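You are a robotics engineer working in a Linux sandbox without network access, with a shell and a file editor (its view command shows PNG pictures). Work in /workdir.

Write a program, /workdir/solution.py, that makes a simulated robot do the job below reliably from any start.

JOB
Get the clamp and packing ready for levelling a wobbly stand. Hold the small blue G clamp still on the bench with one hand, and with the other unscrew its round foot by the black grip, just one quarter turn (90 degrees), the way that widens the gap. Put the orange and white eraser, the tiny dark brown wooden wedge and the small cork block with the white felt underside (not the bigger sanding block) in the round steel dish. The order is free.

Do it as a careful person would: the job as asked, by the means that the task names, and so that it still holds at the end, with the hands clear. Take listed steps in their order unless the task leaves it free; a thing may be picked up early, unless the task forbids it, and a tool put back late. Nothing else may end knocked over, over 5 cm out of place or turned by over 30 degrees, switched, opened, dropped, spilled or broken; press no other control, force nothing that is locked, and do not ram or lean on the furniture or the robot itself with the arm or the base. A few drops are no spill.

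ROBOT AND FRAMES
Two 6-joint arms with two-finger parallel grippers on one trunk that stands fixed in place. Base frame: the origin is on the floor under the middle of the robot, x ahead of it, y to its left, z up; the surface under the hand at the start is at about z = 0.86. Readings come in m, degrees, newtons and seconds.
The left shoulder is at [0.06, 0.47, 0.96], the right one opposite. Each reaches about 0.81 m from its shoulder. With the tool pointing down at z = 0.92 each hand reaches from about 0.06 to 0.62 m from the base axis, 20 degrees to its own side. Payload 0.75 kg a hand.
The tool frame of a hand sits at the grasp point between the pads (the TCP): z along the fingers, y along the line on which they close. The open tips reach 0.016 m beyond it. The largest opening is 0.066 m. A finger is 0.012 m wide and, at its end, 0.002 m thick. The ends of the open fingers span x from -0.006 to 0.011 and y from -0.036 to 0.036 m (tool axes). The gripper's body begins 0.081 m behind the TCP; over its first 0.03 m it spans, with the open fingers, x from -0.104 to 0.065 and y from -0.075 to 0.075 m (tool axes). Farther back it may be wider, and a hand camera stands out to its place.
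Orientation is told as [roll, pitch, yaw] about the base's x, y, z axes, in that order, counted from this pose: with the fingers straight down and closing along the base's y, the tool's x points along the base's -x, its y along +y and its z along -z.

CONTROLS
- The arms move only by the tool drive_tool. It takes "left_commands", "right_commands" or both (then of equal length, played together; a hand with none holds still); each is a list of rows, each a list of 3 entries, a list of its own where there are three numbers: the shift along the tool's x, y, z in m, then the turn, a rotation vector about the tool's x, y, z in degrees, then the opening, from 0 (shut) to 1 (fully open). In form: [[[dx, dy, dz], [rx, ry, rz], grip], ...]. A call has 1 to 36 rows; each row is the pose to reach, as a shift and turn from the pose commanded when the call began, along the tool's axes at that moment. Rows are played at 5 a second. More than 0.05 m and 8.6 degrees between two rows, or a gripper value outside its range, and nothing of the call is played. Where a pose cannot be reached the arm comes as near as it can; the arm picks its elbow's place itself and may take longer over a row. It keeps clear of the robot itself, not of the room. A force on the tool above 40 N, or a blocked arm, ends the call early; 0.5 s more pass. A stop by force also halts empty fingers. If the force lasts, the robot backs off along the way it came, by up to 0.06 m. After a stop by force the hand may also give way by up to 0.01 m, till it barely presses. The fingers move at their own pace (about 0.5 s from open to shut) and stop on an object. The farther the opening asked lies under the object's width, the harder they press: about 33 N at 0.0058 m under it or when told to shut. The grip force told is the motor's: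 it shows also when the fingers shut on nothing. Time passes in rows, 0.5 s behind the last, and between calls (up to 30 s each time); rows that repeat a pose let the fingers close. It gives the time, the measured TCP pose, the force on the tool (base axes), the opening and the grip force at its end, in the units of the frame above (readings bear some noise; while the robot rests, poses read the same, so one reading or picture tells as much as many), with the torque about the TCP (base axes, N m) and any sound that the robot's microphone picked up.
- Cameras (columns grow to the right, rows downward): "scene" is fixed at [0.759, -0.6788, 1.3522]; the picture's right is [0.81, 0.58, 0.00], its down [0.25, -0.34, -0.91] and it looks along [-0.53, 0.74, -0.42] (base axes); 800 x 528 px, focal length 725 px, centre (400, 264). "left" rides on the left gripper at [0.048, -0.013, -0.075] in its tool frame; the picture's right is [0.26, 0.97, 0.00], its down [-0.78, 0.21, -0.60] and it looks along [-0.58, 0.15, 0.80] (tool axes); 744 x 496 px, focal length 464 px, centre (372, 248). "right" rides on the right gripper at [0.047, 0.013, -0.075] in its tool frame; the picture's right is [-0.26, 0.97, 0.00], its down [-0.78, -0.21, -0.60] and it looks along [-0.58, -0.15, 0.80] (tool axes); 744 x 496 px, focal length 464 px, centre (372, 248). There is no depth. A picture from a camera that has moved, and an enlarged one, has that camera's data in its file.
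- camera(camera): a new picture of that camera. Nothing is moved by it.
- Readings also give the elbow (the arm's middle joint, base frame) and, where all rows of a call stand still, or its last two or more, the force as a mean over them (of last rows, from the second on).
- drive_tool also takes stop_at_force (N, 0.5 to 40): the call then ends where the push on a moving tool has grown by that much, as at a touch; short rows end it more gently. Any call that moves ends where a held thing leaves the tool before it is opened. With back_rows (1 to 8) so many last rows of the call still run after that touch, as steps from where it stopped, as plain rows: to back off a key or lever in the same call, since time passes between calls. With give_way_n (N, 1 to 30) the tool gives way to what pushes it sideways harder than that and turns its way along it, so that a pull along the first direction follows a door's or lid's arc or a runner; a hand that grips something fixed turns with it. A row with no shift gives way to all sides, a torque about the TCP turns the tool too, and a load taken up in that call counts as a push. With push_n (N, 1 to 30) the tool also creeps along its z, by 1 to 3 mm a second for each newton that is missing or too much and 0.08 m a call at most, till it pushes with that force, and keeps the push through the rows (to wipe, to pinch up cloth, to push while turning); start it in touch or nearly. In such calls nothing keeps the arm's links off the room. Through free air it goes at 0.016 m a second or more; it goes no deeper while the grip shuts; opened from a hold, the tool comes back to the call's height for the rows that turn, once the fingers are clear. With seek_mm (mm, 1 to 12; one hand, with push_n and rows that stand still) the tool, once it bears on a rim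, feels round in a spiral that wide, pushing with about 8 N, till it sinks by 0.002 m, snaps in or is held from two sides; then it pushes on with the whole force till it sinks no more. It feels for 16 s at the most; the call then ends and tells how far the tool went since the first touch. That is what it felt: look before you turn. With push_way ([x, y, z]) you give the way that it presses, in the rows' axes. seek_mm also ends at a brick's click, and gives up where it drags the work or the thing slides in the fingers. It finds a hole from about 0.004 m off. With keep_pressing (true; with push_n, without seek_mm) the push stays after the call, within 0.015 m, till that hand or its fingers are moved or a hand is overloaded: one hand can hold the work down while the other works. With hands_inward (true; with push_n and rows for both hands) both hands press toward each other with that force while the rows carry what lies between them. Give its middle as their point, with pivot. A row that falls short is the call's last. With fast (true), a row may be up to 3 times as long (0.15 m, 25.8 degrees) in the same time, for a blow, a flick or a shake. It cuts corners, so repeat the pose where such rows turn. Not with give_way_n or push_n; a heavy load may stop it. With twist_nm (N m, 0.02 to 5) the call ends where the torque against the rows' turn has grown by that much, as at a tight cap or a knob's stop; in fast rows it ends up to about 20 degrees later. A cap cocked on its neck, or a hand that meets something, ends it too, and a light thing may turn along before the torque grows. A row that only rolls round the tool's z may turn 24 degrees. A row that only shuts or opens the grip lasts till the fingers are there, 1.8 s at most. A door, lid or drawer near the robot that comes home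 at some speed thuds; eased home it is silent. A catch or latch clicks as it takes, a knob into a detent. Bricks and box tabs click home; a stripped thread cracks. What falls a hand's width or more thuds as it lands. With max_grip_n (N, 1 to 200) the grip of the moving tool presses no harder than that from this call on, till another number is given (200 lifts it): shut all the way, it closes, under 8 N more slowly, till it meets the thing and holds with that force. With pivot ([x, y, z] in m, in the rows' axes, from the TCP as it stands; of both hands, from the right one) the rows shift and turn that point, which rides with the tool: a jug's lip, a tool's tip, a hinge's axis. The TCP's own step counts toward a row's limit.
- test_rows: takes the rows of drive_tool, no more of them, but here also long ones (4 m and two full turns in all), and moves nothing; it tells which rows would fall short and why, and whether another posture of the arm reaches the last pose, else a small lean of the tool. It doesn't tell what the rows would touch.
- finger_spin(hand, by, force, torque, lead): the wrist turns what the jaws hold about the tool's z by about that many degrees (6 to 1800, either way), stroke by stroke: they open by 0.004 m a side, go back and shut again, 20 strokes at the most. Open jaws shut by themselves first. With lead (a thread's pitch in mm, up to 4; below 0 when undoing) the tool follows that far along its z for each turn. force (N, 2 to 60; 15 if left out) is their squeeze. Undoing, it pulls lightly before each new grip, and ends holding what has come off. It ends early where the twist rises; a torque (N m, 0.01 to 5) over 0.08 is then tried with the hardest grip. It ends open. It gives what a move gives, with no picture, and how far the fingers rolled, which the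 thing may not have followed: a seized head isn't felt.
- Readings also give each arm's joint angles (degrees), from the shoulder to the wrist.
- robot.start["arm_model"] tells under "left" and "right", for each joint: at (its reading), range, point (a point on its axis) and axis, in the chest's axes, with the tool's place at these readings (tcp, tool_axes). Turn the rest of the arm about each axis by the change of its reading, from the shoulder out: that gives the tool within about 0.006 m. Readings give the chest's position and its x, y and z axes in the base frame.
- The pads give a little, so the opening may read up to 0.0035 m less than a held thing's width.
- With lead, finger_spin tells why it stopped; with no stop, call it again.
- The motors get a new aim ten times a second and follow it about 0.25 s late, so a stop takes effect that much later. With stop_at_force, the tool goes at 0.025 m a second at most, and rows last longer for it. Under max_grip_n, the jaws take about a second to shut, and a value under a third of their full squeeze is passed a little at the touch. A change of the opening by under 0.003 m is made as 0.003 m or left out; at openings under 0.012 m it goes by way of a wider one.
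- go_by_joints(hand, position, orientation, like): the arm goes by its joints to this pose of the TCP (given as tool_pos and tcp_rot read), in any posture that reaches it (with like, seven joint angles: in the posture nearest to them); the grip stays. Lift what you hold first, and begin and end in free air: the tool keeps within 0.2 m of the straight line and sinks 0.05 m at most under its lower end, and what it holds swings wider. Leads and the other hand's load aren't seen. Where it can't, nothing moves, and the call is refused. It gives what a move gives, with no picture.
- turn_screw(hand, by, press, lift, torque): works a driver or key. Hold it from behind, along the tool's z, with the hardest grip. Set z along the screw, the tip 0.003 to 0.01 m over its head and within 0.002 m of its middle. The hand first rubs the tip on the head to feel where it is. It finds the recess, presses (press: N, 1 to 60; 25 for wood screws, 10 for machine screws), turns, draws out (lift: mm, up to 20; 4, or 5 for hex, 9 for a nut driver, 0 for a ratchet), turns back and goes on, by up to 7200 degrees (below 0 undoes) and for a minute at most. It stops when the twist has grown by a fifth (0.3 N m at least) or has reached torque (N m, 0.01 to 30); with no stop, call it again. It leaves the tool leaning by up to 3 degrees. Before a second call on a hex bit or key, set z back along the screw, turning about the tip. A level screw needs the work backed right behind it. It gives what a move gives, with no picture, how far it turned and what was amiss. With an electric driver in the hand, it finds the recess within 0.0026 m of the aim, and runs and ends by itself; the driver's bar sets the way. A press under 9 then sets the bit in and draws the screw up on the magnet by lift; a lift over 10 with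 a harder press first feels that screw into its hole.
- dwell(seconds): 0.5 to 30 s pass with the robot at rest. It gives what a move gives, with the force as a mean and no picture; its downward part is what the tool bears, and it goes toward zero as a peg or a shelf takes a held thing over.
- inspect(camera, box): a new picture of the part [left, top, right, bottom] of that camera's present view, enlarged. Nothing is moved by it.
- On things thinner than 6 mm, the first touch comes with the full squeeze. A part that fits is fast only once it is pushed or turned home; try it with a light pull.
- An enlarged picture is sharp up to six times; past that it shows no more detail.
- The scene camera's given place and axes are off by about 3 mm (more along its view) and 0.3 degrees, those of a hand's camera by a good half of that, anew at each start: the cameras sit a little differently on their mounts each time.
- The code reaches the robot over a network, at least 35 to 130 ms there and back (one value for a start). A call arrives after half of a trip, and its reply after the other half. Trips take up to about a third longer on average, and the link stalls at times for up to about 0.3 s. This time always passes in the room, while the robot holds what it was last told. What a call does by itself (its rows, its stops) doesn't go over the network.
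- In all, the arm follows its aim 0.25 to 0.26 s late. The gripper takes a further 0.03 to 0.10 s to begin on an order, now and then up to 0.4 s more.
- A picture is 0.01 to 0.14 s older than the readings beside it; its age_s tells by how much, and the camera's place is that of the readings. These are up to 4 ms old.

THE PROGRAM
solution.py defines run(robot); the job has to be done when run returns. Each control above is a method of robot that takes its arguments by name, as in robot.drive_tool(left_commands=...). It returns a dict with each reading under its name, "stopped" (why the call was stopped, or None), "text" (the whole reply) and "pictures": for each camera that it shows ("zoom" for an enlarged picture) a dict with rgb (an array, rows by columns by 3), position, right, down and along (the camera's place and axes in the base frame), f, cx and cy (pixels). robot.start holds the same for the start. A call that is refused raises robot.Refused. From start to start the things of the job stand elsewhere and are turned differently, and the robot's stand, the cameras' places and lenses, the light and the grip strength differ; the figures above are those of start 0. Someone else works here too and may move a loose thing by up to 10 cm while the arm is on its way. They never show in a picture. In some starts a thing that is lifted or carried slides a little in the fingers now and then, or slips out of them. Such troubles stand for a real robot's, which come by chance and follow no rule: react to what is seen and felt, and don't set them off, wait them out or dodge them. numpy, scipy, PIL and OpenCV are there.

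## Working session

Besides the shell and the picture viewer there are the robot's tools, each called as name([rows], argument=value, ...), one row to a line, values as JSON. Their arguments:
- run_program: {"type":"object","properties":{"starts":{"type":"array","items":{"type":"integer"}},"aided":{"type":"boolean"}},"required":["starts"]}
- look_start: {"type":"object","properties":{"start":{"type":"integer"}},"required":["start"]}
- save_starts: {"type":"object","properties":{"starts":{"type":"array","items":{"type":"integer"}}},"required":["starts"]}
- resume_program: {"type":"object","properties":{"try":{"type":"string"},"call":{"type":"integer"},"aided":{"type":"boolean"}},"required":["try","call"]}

Start 0 reads:
time: 0.0
left_tool_pos: [0.3086, 0.175, 1.1398]
left_tcp_rot: [0.6, 0.4, 0.0]
left_wrist_force: [-0.9, 0.4, -0.8]
left_wrist_torque: [-0.03, -0.02, -0.01]
left_finger_gap: 0.066
left_grasp_force: 0.0
left_joint angles: [49.9, 8.3, 0.0, 64.0, 0.0, 108.4, 49.8]
left_elbow: [0.126, 0.392, 1.248]
right_tool_pos: [0.2663, -0.1145, 1.098]
right_tcp_rot: [-0.5, 0.2, 0.1]
right_wrist_force: [0.4, 0.2, -0.3]
right_wrist_torque: [-0.05, 0.0, 0.0]
right_finger_gap: 0.066
right_grasp_force: 0.0
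right_joint angles: [59.9, 11.5, 0.0, 67.7, -0.1, 101.3, 59.8]
right_elbow: [0.1188, -0.368, 1.2421]
chest position: [-0.0001, 0.0002, 0.96]
chest axes: [[1.0, -0.0002, 0.0], [0.0002, 1.0, 0.0], [0.0, 0.0, 1.0]]
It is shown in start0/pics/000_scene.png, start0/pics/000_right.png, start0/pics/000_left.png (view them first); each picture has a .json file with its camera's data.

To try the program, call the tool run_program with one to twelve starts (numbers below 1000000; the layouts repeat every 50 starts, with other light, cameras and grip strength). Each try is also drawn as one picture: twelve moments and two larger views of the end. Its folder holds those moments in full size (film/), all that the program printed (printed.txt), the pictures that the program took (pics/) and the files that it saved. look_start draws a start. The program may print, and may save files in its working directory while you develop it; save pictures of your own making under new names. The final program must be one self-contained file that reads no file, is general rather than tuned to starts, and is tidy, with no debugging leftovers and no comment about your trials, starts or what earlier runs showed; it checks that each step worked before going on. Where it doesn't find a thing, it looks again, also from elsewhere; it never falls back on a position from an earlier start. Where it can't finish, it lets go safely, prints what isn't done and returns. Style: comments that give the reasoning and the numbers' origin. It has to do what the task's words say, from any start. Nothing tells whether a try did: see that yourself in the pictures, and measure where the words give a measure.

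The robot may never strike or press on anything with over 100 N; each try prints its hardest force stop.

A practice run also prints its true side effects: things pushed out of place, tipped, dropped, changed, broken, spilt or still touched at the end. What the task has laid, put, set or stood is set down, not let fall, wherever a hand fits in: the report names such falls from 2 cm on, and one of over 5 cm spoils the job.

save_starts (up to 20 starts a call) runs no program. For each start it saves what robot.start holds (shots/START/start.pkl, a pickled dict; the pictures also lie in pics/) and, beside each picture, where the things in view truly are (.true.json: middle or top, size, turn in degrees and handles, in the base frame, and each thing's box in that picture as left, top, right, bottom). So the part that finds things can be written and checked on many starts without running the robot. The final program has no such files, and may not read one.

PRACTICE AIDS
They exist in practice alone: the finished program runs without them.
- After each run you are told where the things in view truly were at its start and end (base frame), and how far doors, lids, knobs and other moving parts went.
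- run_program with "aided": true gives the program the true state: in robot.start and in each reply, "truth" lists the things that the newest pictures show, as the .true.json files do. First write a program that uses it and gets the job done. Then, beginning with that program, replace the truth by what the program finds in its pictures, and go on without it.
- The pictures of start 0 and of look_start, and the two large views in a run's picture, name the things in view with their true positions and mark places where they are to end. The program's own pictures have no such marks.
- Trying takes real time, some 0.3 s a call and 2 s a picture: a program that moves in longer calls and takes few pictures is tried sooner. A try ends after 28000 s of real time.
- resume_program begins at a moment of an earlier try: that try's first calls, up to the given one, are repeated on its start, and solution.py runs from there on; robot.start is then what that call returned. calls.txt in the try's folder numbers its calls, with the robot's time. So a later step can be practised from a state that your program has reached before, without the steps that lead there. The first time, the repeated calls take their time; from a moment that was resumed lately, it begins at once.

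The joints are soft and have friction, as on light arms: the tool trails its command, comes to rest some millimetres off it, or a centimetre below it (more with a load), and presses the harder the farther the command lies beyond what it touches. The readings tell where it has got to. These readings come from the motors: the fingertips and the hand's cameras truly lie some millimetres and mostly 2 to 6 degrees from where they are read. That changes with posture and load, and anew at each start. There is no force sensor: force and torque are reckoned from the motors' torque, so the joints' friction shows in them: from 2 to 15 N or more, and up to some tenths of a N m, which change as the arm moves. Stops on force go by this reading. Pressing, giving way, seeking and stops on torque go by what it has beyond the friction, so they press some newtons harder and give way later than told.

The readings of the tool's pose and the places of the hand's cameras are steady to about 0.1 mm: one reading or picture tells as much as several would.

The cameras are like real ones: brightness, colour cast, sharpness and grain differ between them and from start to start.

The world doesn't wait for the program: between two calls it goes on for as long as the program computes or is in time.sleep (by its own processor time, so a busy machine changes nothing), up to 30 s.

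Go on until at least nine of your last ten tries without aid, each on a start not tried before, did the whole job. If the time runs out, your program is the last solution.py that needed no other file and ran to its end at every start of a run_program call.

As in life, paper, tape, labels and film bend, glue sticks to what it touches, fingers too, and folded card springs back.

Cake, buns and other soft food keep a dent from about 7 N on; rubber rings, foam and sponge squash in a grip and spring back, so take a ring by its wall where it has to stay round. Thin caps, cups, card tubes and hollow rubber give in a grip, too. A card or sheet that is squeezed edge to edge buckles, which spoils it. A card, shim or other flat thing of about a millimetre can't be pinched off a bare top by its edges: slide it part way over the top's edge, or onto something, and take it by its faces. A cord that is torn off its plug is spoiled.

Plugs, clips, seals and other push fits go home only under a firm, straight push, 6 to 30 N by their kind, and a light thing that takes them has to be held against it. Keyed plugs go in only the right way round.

```bash
cd /workdir; ls -laR . | head -50; nproc; free -g; python3 -c "import cv2, numpy, scipy; print(cv2.__version__, numpy.__version__, scipy.__version__)"; pip list 2>/dev/null
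```

```text
.:
total 16
drwxr-xr-x  4 agent agent 4096 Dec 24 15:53 .
drwxr-xr-x 22 root  root  4096 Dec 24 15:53 ..
drwxr-xr-x  2 agent agent 4096 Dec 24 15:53 pics
drwxr-xr-x  3 agent agent 4096 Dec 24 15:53 start0

./pics:
total 8
drwxr-xr-x 2 agent agent 4096 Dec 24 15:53 .
drwxr-xr-x 4 agent agent 4096 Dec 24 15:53 ..

./start0:
total 12
drwxr-xr-x 3 agent agent 4096 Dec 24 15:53 .
drwxr-xr-x 4 agent agent 4096 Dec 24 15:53 ..
drwxr-xr-x 2 agent agent 4096 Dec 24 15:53 pics

./start0/pics:
total 1640
drwxr-xr-x 2 agent agent   4096 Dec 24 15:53 .
drwxr-xr-x 3 agent agent   4096 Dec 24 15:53 ..
-rw-r--r-- 1 agent agent    196 Jan  1  1970 000_left.json
-rw-r--r-- 1 agent agent 553529 Jan  1  1970 000_left.png
-rw-r--r-- 1 agent agent    199 Jan  1  1970 000_right.json
-rw-r--r-- 1 agent agent 536949 Jan  1  1970 000_right.png
-rw-r--r-- 1 agent agent    197 Jan  1  1970 000_scene.json
-rw-r--r-- 1 agent agent 558822 Jan  1  1970 000_scene.png
2
               total        used        free      shared  buff/cache   available
Mem:               3           0           3           0           0           3
Swap:              0           0           0
4.12.0 2.3.5 1.16.1
```

View /workdir/start0/pics/000_scene.png

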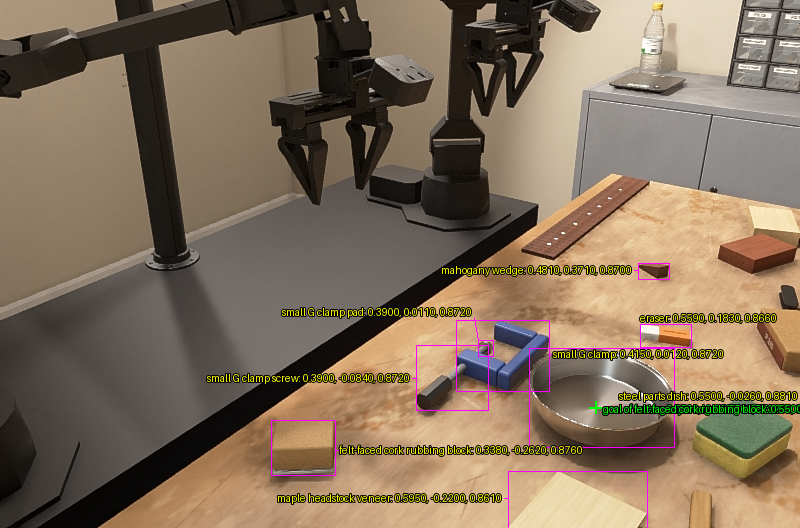

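View /workdir/start0/pics/000_right.png

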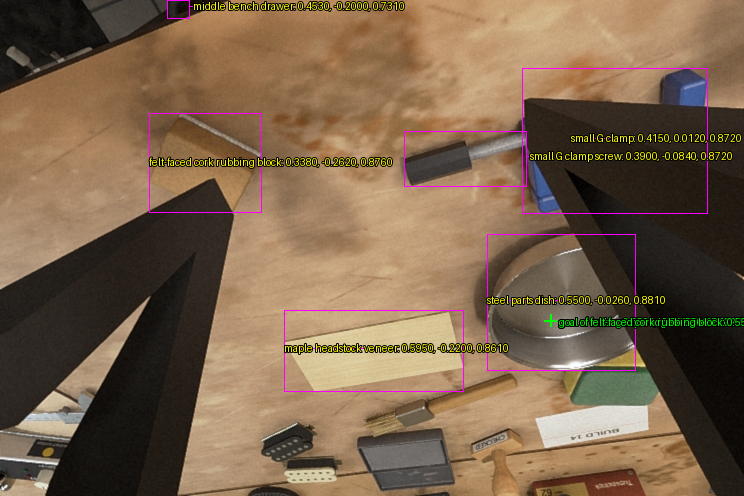

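View /workdir/start0/pics/000_left.png

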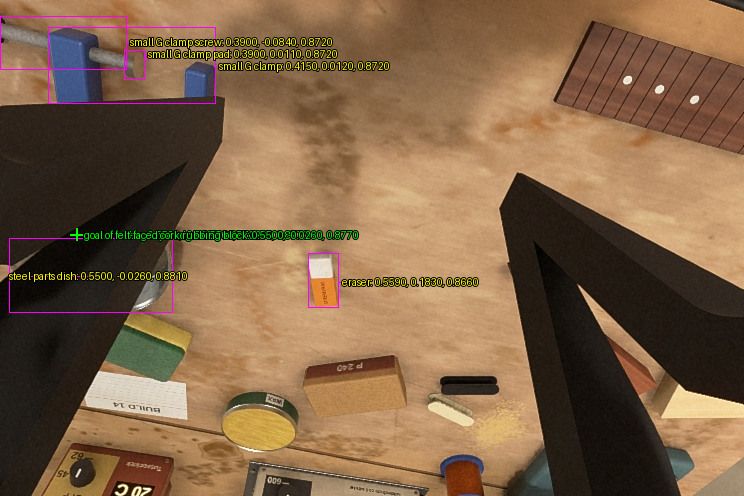

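save_starts(starts=[0,1,2,3,4,5,6,7,8,9,10,11,12,13,14,15,16,17,18,19])

```text
shots/0: start.pkl, pics/000_scene.true.json, pics/000_right.true.json, pics/000_left.true.json
shots/1: start.pkl, pics/000_scene.true.json, pics/000_right.true.json, pics/000_left.true.json
shots/2: start.pkl, pics/000_scene.true.json, pics/000_right.true.json, pics/000_left.true.json
shots/3: start.pkl, pics/000_scene.true.json, pics/000_right.true.json, pics/000_left.true.json
shots/4: start.pkl, pics/000_scene.true.json, pics/000_right.true.json, pics/000_left.true.json
shots/5: start.pkl, pics/000_scene.true.json, pics/000_right.true.json, pics/000_left.true.json
shots/6: start.pkl, pics/000_scene.true.json, pics/000_right.true.json, pics/000_left.true.json
shots/7: start.pkl, pics/000_scene.true.json, pics/000_right.true.json, pics/000_left.true.json
shots/8: start.pkl, pics/000_scene.true.json, pics/000_right.true.json, pics/000_left.true.json
shots/9: start.pkl, pics/000_scene.true.json, pics/000_right.true.json, pics/000_left.true.json
shots/10: start.pkl, pics/000_scene.true.json, pics/000_right.true.json, pics/000_left.true.json
shots/11: start.pkl, pics/000_scene.true.json, pics/000_right.true.json, pics/000_left.true.json
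shots/12: start.pkl, pics/000_scene.true.json, pics/000_right.true.json, pics/000_left.true.json
shots/13: start.pkl, pics/000_scene.true.json, pics/000_right.true.json, pics/000_left.true.json
shots/14: start.pkl, pics/000_scene.true.json, pics/000_right.true.json, pics/000_left.true.json
shots/15: start.pkl, pics/000_scene.true.json, pics/000_right.true.json, pics/000_left.true.json
shots/16: start.pkl, pics/000_scene.true.json, pics/000_right.true.json, pics/000_left.true.json
shots/17: start.pkl, pics/000_scene.true.json, pics/000_right.true.json, pics/000_left.true.json
shots/18: start.pkl, pics/000_scene.true.json, pics/000_right.true.json, pics/000_left.true.json
shots/19: start.pkl, pics/000_scene.true.json, pics/000_right.true.json, pics/000_left.true.json
```

```bash
cd /workdir; cat start0/pics/*.json; ls -R shots | head -40; python3 --version; which gcc g++ cc; python3 -c "import torch" ; python3 -c "import sklearn"; python3 -c "import matplotlib"; python3 -c "import skimage"
```

```text
{"position": [0.2621, 0.162, 1.2145], "right": [-0.256, 0.9666, 0.0129], "down": [0.7805, 0.1988, 0.5927], "along": [0.5703, 0.1618, -0.8053], "f": 464.1, "cx": 372.0, "cy": 248.0, "age_s": 0.046}{"position": [0.2188, -0.1014, 1.174], "right": [0.2548, 0.967, -0.0087], "down": [0.7782, -0.1998, 0.5955], "along": [0.5741, -0.1585, -0.8034], "f": 464.1, "cx": 372.0, "cy": 248.0, "age_s": 0.037}{"position": [0.759, -0.6788, 1.3522], "right": [0.8114, 0.5845, 0.0], "down": [0.2469, -0.3428, -0.9064], "along": [-0.5298, 0.7354, -0.4225], "f": 725.3, "cx": 400.0, "cy": 264.0, "age_s": 0.031}shots:
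0
1
10
11
12
13
14
15
16
17
18
19
2
3
4
5
6
7
8
9

shots/0:
pics
start.pkl

shots/0/pics:
000_left.json
000_left.png
000_left.true.json
000_right.json
000_right.png
000_right.true.json
000_scene.json
000_scene.png
000_scene.true.json

shots/1:
pics
start.pkl
Python 3.13.15which: no gcc in (/usr/local/sbin:/usr/local/bin:/usr/sbin:/usr/bin:/sbin:/bin)
which: no g++ in (/usr/local/sbin:/usr/local/bin:/usr/sbin:/usr/bin:/sbin:/bin)
which: no cc in (/usr/local/sbin:/usr/local/bin:/usr/sbin:/usr/bin:/sbin:/bin)
Traceback (most recent call last):
  File "<string>", line 1, in <module>
    import torch
ModuleNotFoundError: No module named 'torch'
Traceback (most recent call last):
  File "<string>", line 1, in <module>
    import sklearn
ModuleNotFoundError: No module named 'sklearn'
Traceback (most recent call last):
  File "<string>", line 1, in <module>
    import matplotlib
ModuleNotFoundError: No module named 'matplotlib'
Traceback (most recent call last):
  File "<string>", line 1, in <module>
    import skimage
ModuleNotFoundError: No module named 'skimage'
```

save_starts(starts=[20,21,22,23,24,25,26,27,28,29,30,31,32,33,34])

```text
shots/20: start.pkl, pics/000_scene.true.json, pics/000_right.true.json, pics/000_left.true.json
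shots/21: start.pkl, pics/000_scene.true.json, pics/000_right.true.json, pics/000_left.true.json
shots/22: start.pkl, pics/000_scene.true.json, pics/000_right.true.json, pics/000_left.true.json
shots/23: start.pkl, pics/000_scene.true.json, pics/000_right.true.json, pics/000_left.true.json
shots/24: start.pkl, pics/000_scene.true.json, pics/000_right.true.json, pics/000_left.true.json
shots/25: start.pkl, pics/000_scene.true.json, pics/000_right.true.json, pics/000_left.true.json
shots/26: start.pkl, pics/000_scene.true.json, pics/000_right.true.json, pics/000_left.true.json
shots/27: start.pkl, pics/000_scene.true.json, pics/000_right.true.json, pics/000_left.true.json
shots/28: start.pkl, pics/000_scene.true.json, pics/000_right.true.json, pics/000_left.true.json
shots/29: start.pkl, pics/000_scene.true.json, pics/000_right.true.json, pics/000_left.true.json
shots/30: start.pkl, pics/000_scene.true.json, pics/000_right.true.json, pics/000_left.true.json
shots/31: start.pkl, pics/000_scene.true.json, pics/000_right.true.json, pics/000_left.true.json
shots/32: start.pkl, pics/000_scene.true.json, pics/000_right.true.json, pics/000_left.true.json
shots/33: start.pkl, pics/000_scene.true.json, pics/000_right.true.json, pics/000_left.true.json
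shots/34: start.pkl, pics/000_scene.true.json, pics/000_right.true.json, pics/000_left.true.json
```

```bash
cd /workdir; cat shots/0/pics/000_scene.true.json; echo; python3 -c "
import pickle,pprint
d=pickle.load(open('shots/0/start.pkl','rb'))
for k,v in d.items():
    if k=='pictures':
        for c,p in v.items(): print(c,{a:(b.shape if a=='rgb' else b) for a,b in p.items()})
    else: print(k); pprint.pprint(v,width=200)
"
```

```text
{"time_s": 0.0, "things": [{"name": "small G clamp", "centre": [0.415, 0.012, 0.872], "size": [0.108, 0.072, 0.024], "yaw": -90.0, "tilt": 0, "foot_top_z": [0.86, 0.884], "box": [456, 320, 549, 391]}, {"name": "small G clamp screw", "centre": [0.39, -0.084, 0.872], "handles": [[0.39, -0.104, 0.872]], "moves": "turns", "axis": [0.0, -1.0, 0.0], "pivot": [0.39, 0.014, 0.872], "now": 0.0, "shut_open": [-4320.0, 2880.0], "box": [416, 345, 488, 410]}, {"name": "eraser", "centre": [0.559, 0.183, 0.866], "size": [0.062, 0.022, 0.012], "yaw": -162.0, "tilt": 0, "foot_top_z": [0.86, 0.872], "box": [640, 324, 691, 347]}, {"name": "steel parts dish", "centre": [0.55, -0.026, 0.881], "size": [0.15, 0.146, 0.042], "yaw": -171.0, "tilt": 0, "foot_top_z": [0.86, 0.902], "box": [529, 348, 674, 447]}, {"name": "mahogany wedge", "centre": [0.481, 0.371, 0.87], "size": [0.044, 0.02, 0.02], "yaw": 148.0, "tilt": 0, "foot_top_z": [0.86, 0.88], "box": [638, 263, 669, 279]}, {"name": "felt-faced cork rubbing block", "centre": [0.338, -0.262, 0.876], "size": [0.06, 0.045, 0.032], "yaw": -141.0, "tilt": 0, "foot_top_z": [0.86, 0.892], "box": [271, 420, 335, 475]}, {"name": "small G clamp pad", "centre": [0.39, 0.011, 0.872], "moves": "slides", "axis": [0.0, -1.0, 0.0], "now": 0.0, "shut_open": [-0.036, 0.024], "box": [478, 340, 493, 356]}, {"name": "maple headstock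 veneer", "centre": [0.595, -0.22, 0.861], "size": [0.17, 0.09, 0.003], "yaw": -93.0, "tilt": 0, "foot_top_z": [0.86, 0.863], "box": [508, 471, 647, 528]}, {"name": "middle bench drawer", "centre": [0.453, -0.2, 0.731], "handles": [[0.244, -0.21, 0.767]], "moves": "slides", "axis": [-1.0, 0.0, 0.0], "now": 0.0, "shut_open": [0.0, 0.34]}]}
stopped
None
text
('time: 0.0\n'
 'left_tool_pos: [0.3086, 0.175, 1.1398]\n'
 'left_tcp_rot: [0.6, 0.4, 0.0]\n'
 'left_wrist_force: [-0.9, 0.4, -0.8]\n'
 'left_wrist_torque: [-0.03, -0.02, -0.01]\n'
 'left_finger_gap: 0.066\n'
 'left_grasp_force: 0.0\n'
 'left_joint angles: [49.9, 8.3, 0.0, 64.0, 0.0, 108.4, 49.8]\n'
 'left_elbow: [0.126, 0.392, 1.248]\n'
 'right_tool_pos: [0.2663, -0.1145, 1.098]\n'
 'right_tcp_rot: [-0.5, 0.2, 0.1]\n'
 'right_wrist_force: [0.4, 0.2, -0.3]\n'
 'right_wrist_torque: [-0.05, 0.0, 0.0]\n'
 'right_finger_gap: 0.066\n'
 'right_grasp_force: 0.0\n'
 'right_joint angles: [59.9, 11.5, 0.0, 67.7, -0.1, 101.3, 59.8]\n'
 'right_elbow: [0.1188, -0.368, 1.2421]\n'
 'chest position: [-0.0001, 0.0002, 0.96]\n'
 'chest axes: [[1.0, -0.0002, 0.0], [0.0002, 1.0, 0.0], [0.0, 0.0, 1.0]]')
time
0.0
left_tool_pos
[0.3086, 0.175, 1.1398]
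left_tcp_rot
[0.6, 0.4, 0.0]
left_wrist_force
[-0.9, 0.4, -0.8]
left_wrist_torque
[-0.03, -0.02, -0.01]
left_finger_gap
0.066
left_grasp_force
0.0
left_joint angles
[49.9, 8.3, 0.0, 64.0, 0.0, 108.4, 49.8]
left_elbow
[0.126, 0.392, 1.248]
right_tool_pos
[0.2663, -0.1145, 1.098]
right_tcp_rot
[-0.5, 0.2, 0.1]
right_wrist_force
[0.4, 0.2, -0.3]
right_wrist_torque
[-0.05, 0.0, 0.0]
right_finger_gap
0.066
right_grasp_force
0.0
right_joint angles
[59.9, 11.5, 0.0, 67.7, -0.1, 101.3, 59.8]
right_elbow
[0.1188, -0.368, 1.2421]
chest position
[-0.0001, 0.0002, 0.96]
chest axes
[[1.0, -0.0002, 0.0], [0.0002, 1.0, 0.0], [0.0, 0.0, 1.0]]
scene {'position': array([ 0.759 , -0.6788,  1.3522]), 'right': array([0.8114, 0.5845, 0.    ]), 'down': array([ 0.2469, -0.3428, -0.9064]), 'along': array([-0.5298,  0.7354, -0.4225]), 'f': 725.3, 'cx': 400.0, 'cy': 264.0, 'age_s': 0.031, 'rgb': (528, 800, 3)}
right {'position': array([ 0.2188, -0.1014,  1.174 ]), 'right': array([ 0.2548,  0.967 , -0.0087]), 'down': array([ 0.7782, -0.1998,  0.5955]), 'along': array([ 0.5741, -0.1585, -0.8034]), 'f': 464.1, 'cx': 372.0, 'cy': 248.0, 'age_s': 0.037, 'rgb': (496, 744, 3)}
left {'position': array([0.2621, 0.162 , 1.2145]), 'right': array([-0.256 ,  0.9666,  0.0129]), 'down': array([0.7805, 0.1988, 0.5927]), 'along': array([ 0.5703,  0.1618, -0.8053]), 'f': 464.1, 'cx': 372.0, 'cy': 248.0, 'age_s': 0.046, 'rgb': (496, 744, 3)}
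arm_model
{'left': {'at': [49.89, 8.29, 0.0, 64.04, 0.0, 108.4, 49.82],
          'axis': [[0.0, 0.0, -1.0], [0.7648, 0.6442, 0.0], [0.0, 0.0, 0.0], [0.7648, 0.6442, 0.0], [-0.6138, 0.7288, -0.3035], [0.7648, 0.6442, 0.0], [0.0082, -0.0098, 0.9999]],
          'point': [[0.06, 0.47, -0.048], [0.06, 0.47, 0.0], [0.06, 0.47, 0.0], [0.1258, 0.3918, 0.2883], [0.2486, 0.2461, 0.349], [0.31, 0.1732, 0.3793], [0.3091, 0.1742, 0.2746]],
          'range': [[-175.0, 175.0], [-104.0, 70.0], [0.0, 0.0], [2.0, 178.0], [-175.0, 175.0], [-105.0, 126.0], [-175.0, 175.0]],
          'slides': [False, False, False, False, False, False, False],
          'tcp': [0.3084, 0.1752, 0.1796],
          'tool_axes': [[-1.0, 0.0004, 0.0074], [0.0005, 1.0, 0.0098], [-0.0074, 0.0098, -0.9999]]},
 'right': {'at': [59.91, 11.54, 0.0, 67.74, -0.07, 101.3, 59.78],
           'axis': [[0.0, 0.0, 1.0], [-0.8652, 0.5014, 0.0], [0.0, 0.0, 0.0], [-0.8652, 0.5014, 0.0], [0.4927, 0.8501, 0.186], [-0.8651, 0.5016, -0.0012], [-0.004, -0.0093, -0.9999]],
           'point': [[0.06, -0.47, -0.0481], [0.06, -0.47, 0.0], [0.06, -0.47, 0.0], [0.1193, -0.3676, 0.282], [0.2179, -0.1976, 0.3192], [0.2672, -0.1126, 0.3378], [0.2667, -0.1135, 0.2331]],
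           'range': [[-175.0, 175.0], [-104.0, 70.0], [0.0, 0.0], [2.0, 178.0], [-175.0, 175.0], [-105.0, 126.0], [-175.0, 175.0]],
           'slides': [False, False, False, False, False, False, False],
           'tcp': [0.2664, -0.1144, 0.1381],
           'tool_axes': [[-1.0, -0.0012, 0.0033], [-0.0012, 1.0, -0.0093], [-0.0033, -0.0093, -1.0]]}}
```

```bash
cd /workdir; mkdir -p dev v; cat > dev/mont.py <<'E'
import cv2,numpy as np,sys
def mont(files,out,cols=3,scale=0.8,labels=None):
    ims=[]
    for i,f in enumerate(files):
        im=cv2.imread(f) if isinstance(f,str) else f
        im=cv2.resize(im,None,fx=scale,fy=scale,interpolation=cv2.INTER_AREA if scale<1 else cv2.INTER_CUBIC)
        lab=labels[i] if labels else (f if isinstance(f,str) else str(i))
        cv2.putText(im,str(lab)[-40:],(4,16),0,0.5,(0,255,0),1)
        ims.append(im)
    h=max(i.shape[0] for i in ims); w=max(i.shape[1] for i in ims)
    rows=(len(ims)+cols-1)//cols
    o=np.zeros((rows*h,cols*w,3),np.uint8)
    for k,im in enumerate(ims):
        o[(k//cols)*h:(k//cols)*h+im.shape[0],(k%cols)*w:(k%cols)*w+im.shape[1]]=im
    cv2.imwrite(out,o)
if __name__=='__main__':
    mont(sys.argv[4:],sys.argv[1],int(sys.argv[2]),float(sys.argv[3]))
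E
python3 dev/mont.py v/m1.jpg 3 0.8 shots/{1,2,3,4,5,6,7,8,9}/pics/000_scene.png
python3 dev/mont.py v/m2.jpg 3 0.8 shots/{10,11,12,13,14,15,16,17,18}/pics/000_scene.png
python3 - <<'E'
import json,pickle
names=set()
for s in range(35):
    T={}
    seen={}
    for c in ('scene','left','right'):
        for t in json.load(open(f'shots/{s}/pics/000_{c}.true.json'))['things']:
            T[t['name']]=t; seen.setdefault(t['name'],'');seen[t['name']]+=c[0] if 'box' in t else ''
    names|=set(T)
    o=f'{s:2d} '
    for n in ['small G clamp','steel parts dish','eraser','mahogany wedge','felt-faced cork rubbing block']:
        t=T.get(n)
        o+= (f"| {t['centre'][0]:.3f} {t['centre'][1]:6.3f} {t['yaw']:5.0f} {seen[n]:3s}" if t else '| none                  ')
    t=T.get('small G clamp screw')
    print(o,t['handles'],t['axis'])
print(names)
E
```

```text
 0 | 0.415  0.012   -90 slr| 0.550 -0.026  -171 slr| 0.559  0.183  -162 sl | 0.481  0.371   148 s  | 0.338 -0.262  -141 sr  [[0.39, -0.104, 0.872]] [0.0, -1.0, 0.0]
 1 | 0.465  0.062   -90 slr| 0.600  0.040   -90 slr| 0.618  0.173   -41 sl | 0.495  0.320  -107 sl | 0.340 -0.049   -49 sr  [[0.44, -0.054, 0.872]] [0.0, -1.0, 0.0]
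 2 | 0.415  0.112   -90 slr| 0.550  0.100     1 slr| 0.690  0.219    33 sl | 0.464  0.264   167 sl | 0.308 -0.104   -64 sr  [[0.39, -0.004, 0.872]] [0.0, -1.0, 0.0]
 3 | 0.402 -0.006   -57 slr| 0.550 -0.010   -90 slr| 0.599  0.227   159 sl | 0.511  0.285   114 sl | 0.434 -0.280   -29 sr  [[0.444, -0.117, 0.872]] [0.55, -0.84, 0.0]
 4 | 0.415  0.012   -90 slr| 0.550 -0.010   -90 slr| 0.587  0.160   -47 sl | 0.444  0.372    39 s  | 0.432 -0.233  -129 sr  [[0.39, -0.104, 0.872]] [0.0, -1.0, 0.0]
 5 | 0.415 -0.038   -90 slr| 0.550 -0.060   -90 slr| 0.586  0.194    86 sl | 0.437  0.087    64 sl | 0.330 -0.081    88 slr [[0.39, -0.154, 0.872]] [0.0, -1.0, 0.0]
 6 | 0.415  0.012   -90 slr| 0.550 -0.010   -90 slr| 0.571  0.155    90 sl | 0.489  0.220    58 sl | 0.296 -0.053    58 sr  [[0.39, -0.104, 0.872]] [0.0, -1.0, 0.0]
 7 | 0.415  0.012   -90 slr| 0.550 -0.010   -90 slr| 0.584  0.238    70 sl | 0.458  0.279    95 sl | 0.354 -0.302    -9 sr  [[0.39, -0.104, 0.872]] [0.0, -1.0, 0.0]
 8 | 0.415 -0.038   -90 slr| 0.550 -0.088   -81 slr| 0.538  0.065   -83 sl | 0.424  0.330  -133 s  | 0.323 -0.154   -64 sr  [[0.39, -0.154, 0.872]] [0.0, -1.0, 0.0]
 9 | 0.415 -0.038   -90 slr| 0.550 -0.060   -90 slr| 0.562  0.125   -92 sl | 0.462  0.243  -102 sl | 0.277 -0.219  -180 sr  [[0.39, -0.154, 0.872]] [0.0, -1.0, 0.0]
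10 | 0.415  0.012   -90 slr| 0.548 -0.019   179 slr| 0.574  0.152  -127 sl | 0.320  0.205   -72 sl | 0.342 -0.278    61 sr  [[0.39, -0.104, 0.872]] [0.0, -1.0, 0.0]
11 | 0.365 -0.038   -90 slr| 0.500 -0.060   -90 slr| 0.522  0.119   -89 sl | 0.379  0.235  -152 sl | 0.298 -0.301   112 sr  [[0.34, -0.154, 0.872]] [0.0, -1.0, 0.0]
12 | 0.420  0.095   -93 slr| 0.550  0.090   -90 slr| 0.682  0.204   165 sl | 0.414  0.321    33 sl | 0.286 -0.045  -159 sr  [[0.389, -0.02, 0.872]] [-0.05, -1.0, 0.0]
13 | 0.355 -0.051   -68 slr| 0.501  0.043   -90 slr| 0.652  0.097   -23 sl | 0.392  0.344   -36 sl | 0.324 -0.344  -106 sr  [[0.375, -0.168, 0.872]] [0.38, -0.93, 0.0]
14 | 0.415  0.062   -90 slr| 0.550  0.040   -90 slr| 0.579  0.190  -123 sl | 0.450  0.255    -1 sl | 0.376 -0.159   -15 sr  [[0.39, -0.054, 0.872]] [0.0, -1.0, 0.0]
15 | 0.452  0.029  -101 slr| 0.600 -0.010   -90 slr| 0.602  0.130    96 sl | 0.403  0.259  -103 sl | 0.532 -0.184    74 sr  [[0.406, -0.081, 0.872]] [-0.18, -0.98, 0.0]
16 | 0.415  0.012   -90 slr| 0.542  0.001    -3 slr| 0.597  0.246   -70 sl | 0.461  0.135    35 sl | 0.297 -0.230   169 sr  [[0.39, -0.104, 0.872]] [0.0, -1.0, 0.0]
17 | 0.415  0.012   -90 slr| 0.555 -0.038  -177 slr| 0.555  0.149  -174 slr| 0.319  0.279   -73 sl | 0.499 -0.224    33 sr  [[0.39, -0.104, 0.872]] [0.0, -1.0, 0.0]
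18 | 0.415  0.012   -90 slr| 0.541  0.039   180 slr| 0.650  0.106    83 sl | 0.408  0.286   -72 sl | 0.469 -0.222   -53 sr  [[0.39, -0.104, 0.872]] [0.0, -1.0, 0.0]
19 | 0.459  0.076   -64 sl | 0.600  0.040   -90 slr| 0.618  0.207    72 sl | 0.433  0.228   130 sl | 0.328 -0.154   174 sr  [[0.487, -0.04, 0.872]] [0.44, -0.9, 0.0]
20 | 0.415  0.062   -90 slr| 0.550  0.040   -90 slr| 0.630  0.186    88 sl | 0.319  0.299    29 sl | 0.354 -0.057   -90 slr [[0.39, -0.054, 0.872]] [0.0, -1.0, 0.0]
21 | 0.465  0.012   -90 slr| 0.600 -0.010   -90 slr| 0.649  0.206  -167 sl | 0.477  0.386    95 s  | 0.402 -0.091    71 slr [[0.44, -0.104, 0.872]] [0.0, -1.0, 0.0]
22 | 0.465  0.062   -90 sl | 0.593  0.033     1 slr| 0.612  0.259   106 sl | 0.525  0.198    24 sl | 0.327 -0.047   156 slr [[0.44, -0.054, 0.872]] [0.0, -1.0, 0.0]
23 | 0.395  0.064   -53 slr| 0.550  0.040   -90 slr| 0.585  0.285   -14 sl | 0.436  0.201  -158 sl | 0.353 -0.245    15 sr  [[0.444, -0.043, 0.872]] [0.6, -0.8, 0.0]
24 | 0.415  0.062   -90 slr| 0.552  0.056   179 slr| 0.576  0.222   173 sl | 0.469  0.366  -147 sl | 0.463 -0.146   104 sr  [[0.39, -0.054, 0.872]] [0.0, -1.0, 0.0]
25 | 0.415  0.012   -90 slr| 0.550 -0.010   -90 slr| 0.607  0.169    50 sl | 0.418  0.387   131 sl | 0.477 -0.242  -152 sr  [[0.39, -0.104, 0.872]] [0.0, -1.0, 0.0]
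26 | 0.415 -0.038   -90 slr| 0.550 -0.060   -90 slr| 0.639  0.098   -17 slr| 0.405  0.324   -38 sl | 0.315 -0.311    21 sr  [[0.39, -0.154, 0.872]] [0.0, -1.0, 0.0]
27 | 0.399 -0.032   -91 slr| 0.550 -0.060   -90 slr| 0.591  0.165  -138 sl | 0.507  0.212   167 sl | 0.348 -0.273  -179 sr  [[0.371, -0.147, 0.872]] [-0.02, -1.0, 0.0]
28 | 0.465  0.012   -90 slr| 0.600 -0.010   -90 slr| 0.653  0.264   -96 sl | 0.547  0.270    23 sl | 0.539 -0.142  -129 sr  [[0.44, -0.104, 0.872]] [0.0, -1.0, 0.0]
29 | 0.349  0.044   -78 slr| 0.500  0.040   -90 slr| 0.539  0.246   -72 sl | 0.387  0.351   -56 sl | 0.432 -0.126    46 sr  [[0.349, -0.074, 0.872]] [0.21, -0.98, 0.0]
30 | 0.365  0.012   -90 slr| 0.500 -0.010   -90 slr| 0.527  0.220   156 sl | 0.472  0.309    27 sl | 0.272 -0.091   -36 sr  [[0.34, -0.104, 0.872]] [0.0, -1.0, 0.0]
31 | 0.415  0.012   -90 slr| 0.560 -0.018   -89 slr| 0.583  0.147    28 sl | 0.339  0.186   -82 sl | 0.438 -0.101   -82 sr  [[0.39, -0.104, 0.872]] [0.0, -1.0, 0.0]
32 | 0.365  0.012   -90 slr| 0.500 -0.010   -90 slr| 0.639  0.109   127 sl | 0.420  0.107   118 sl | 0.370 -0.270   125 sr  [[0.34, -0.104, 0.872]] [0.0, -1.0, 0.0]
33 | 0.365 -0.038   -90 slr| 0.495  0.014    89 slr| 0.538  0.187   162 sl | 0.426  0.254   148 sl | 0.400 -0.158    84 sr  [[0.34, -0.154, 0.872]] [0.0, -1.0, 0.0]
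34 | 0.365 -0.038   -90 slr| 0.501 -0.076    83 slr| 0.559  0.125   -85 sl | 0.441  0.200  -159 sl | 0.243 -0.215   -52 sr  [[0.34, -0.154, 0.872]] [0.0, -1.0, 0.0]
{'sponge', 'glue brush', 'black humbucker pickup', 'small G clamp pad', 'small G clamp screw', 'slotted rosewood fingerboard', 'small G clamp', 'eraser', 'mahogany wedge', 'sanding block', 'maple headstock veneer', 'felt-faced cork rubbing block', 'middle bench drawer', 'steel parts dish'}
```

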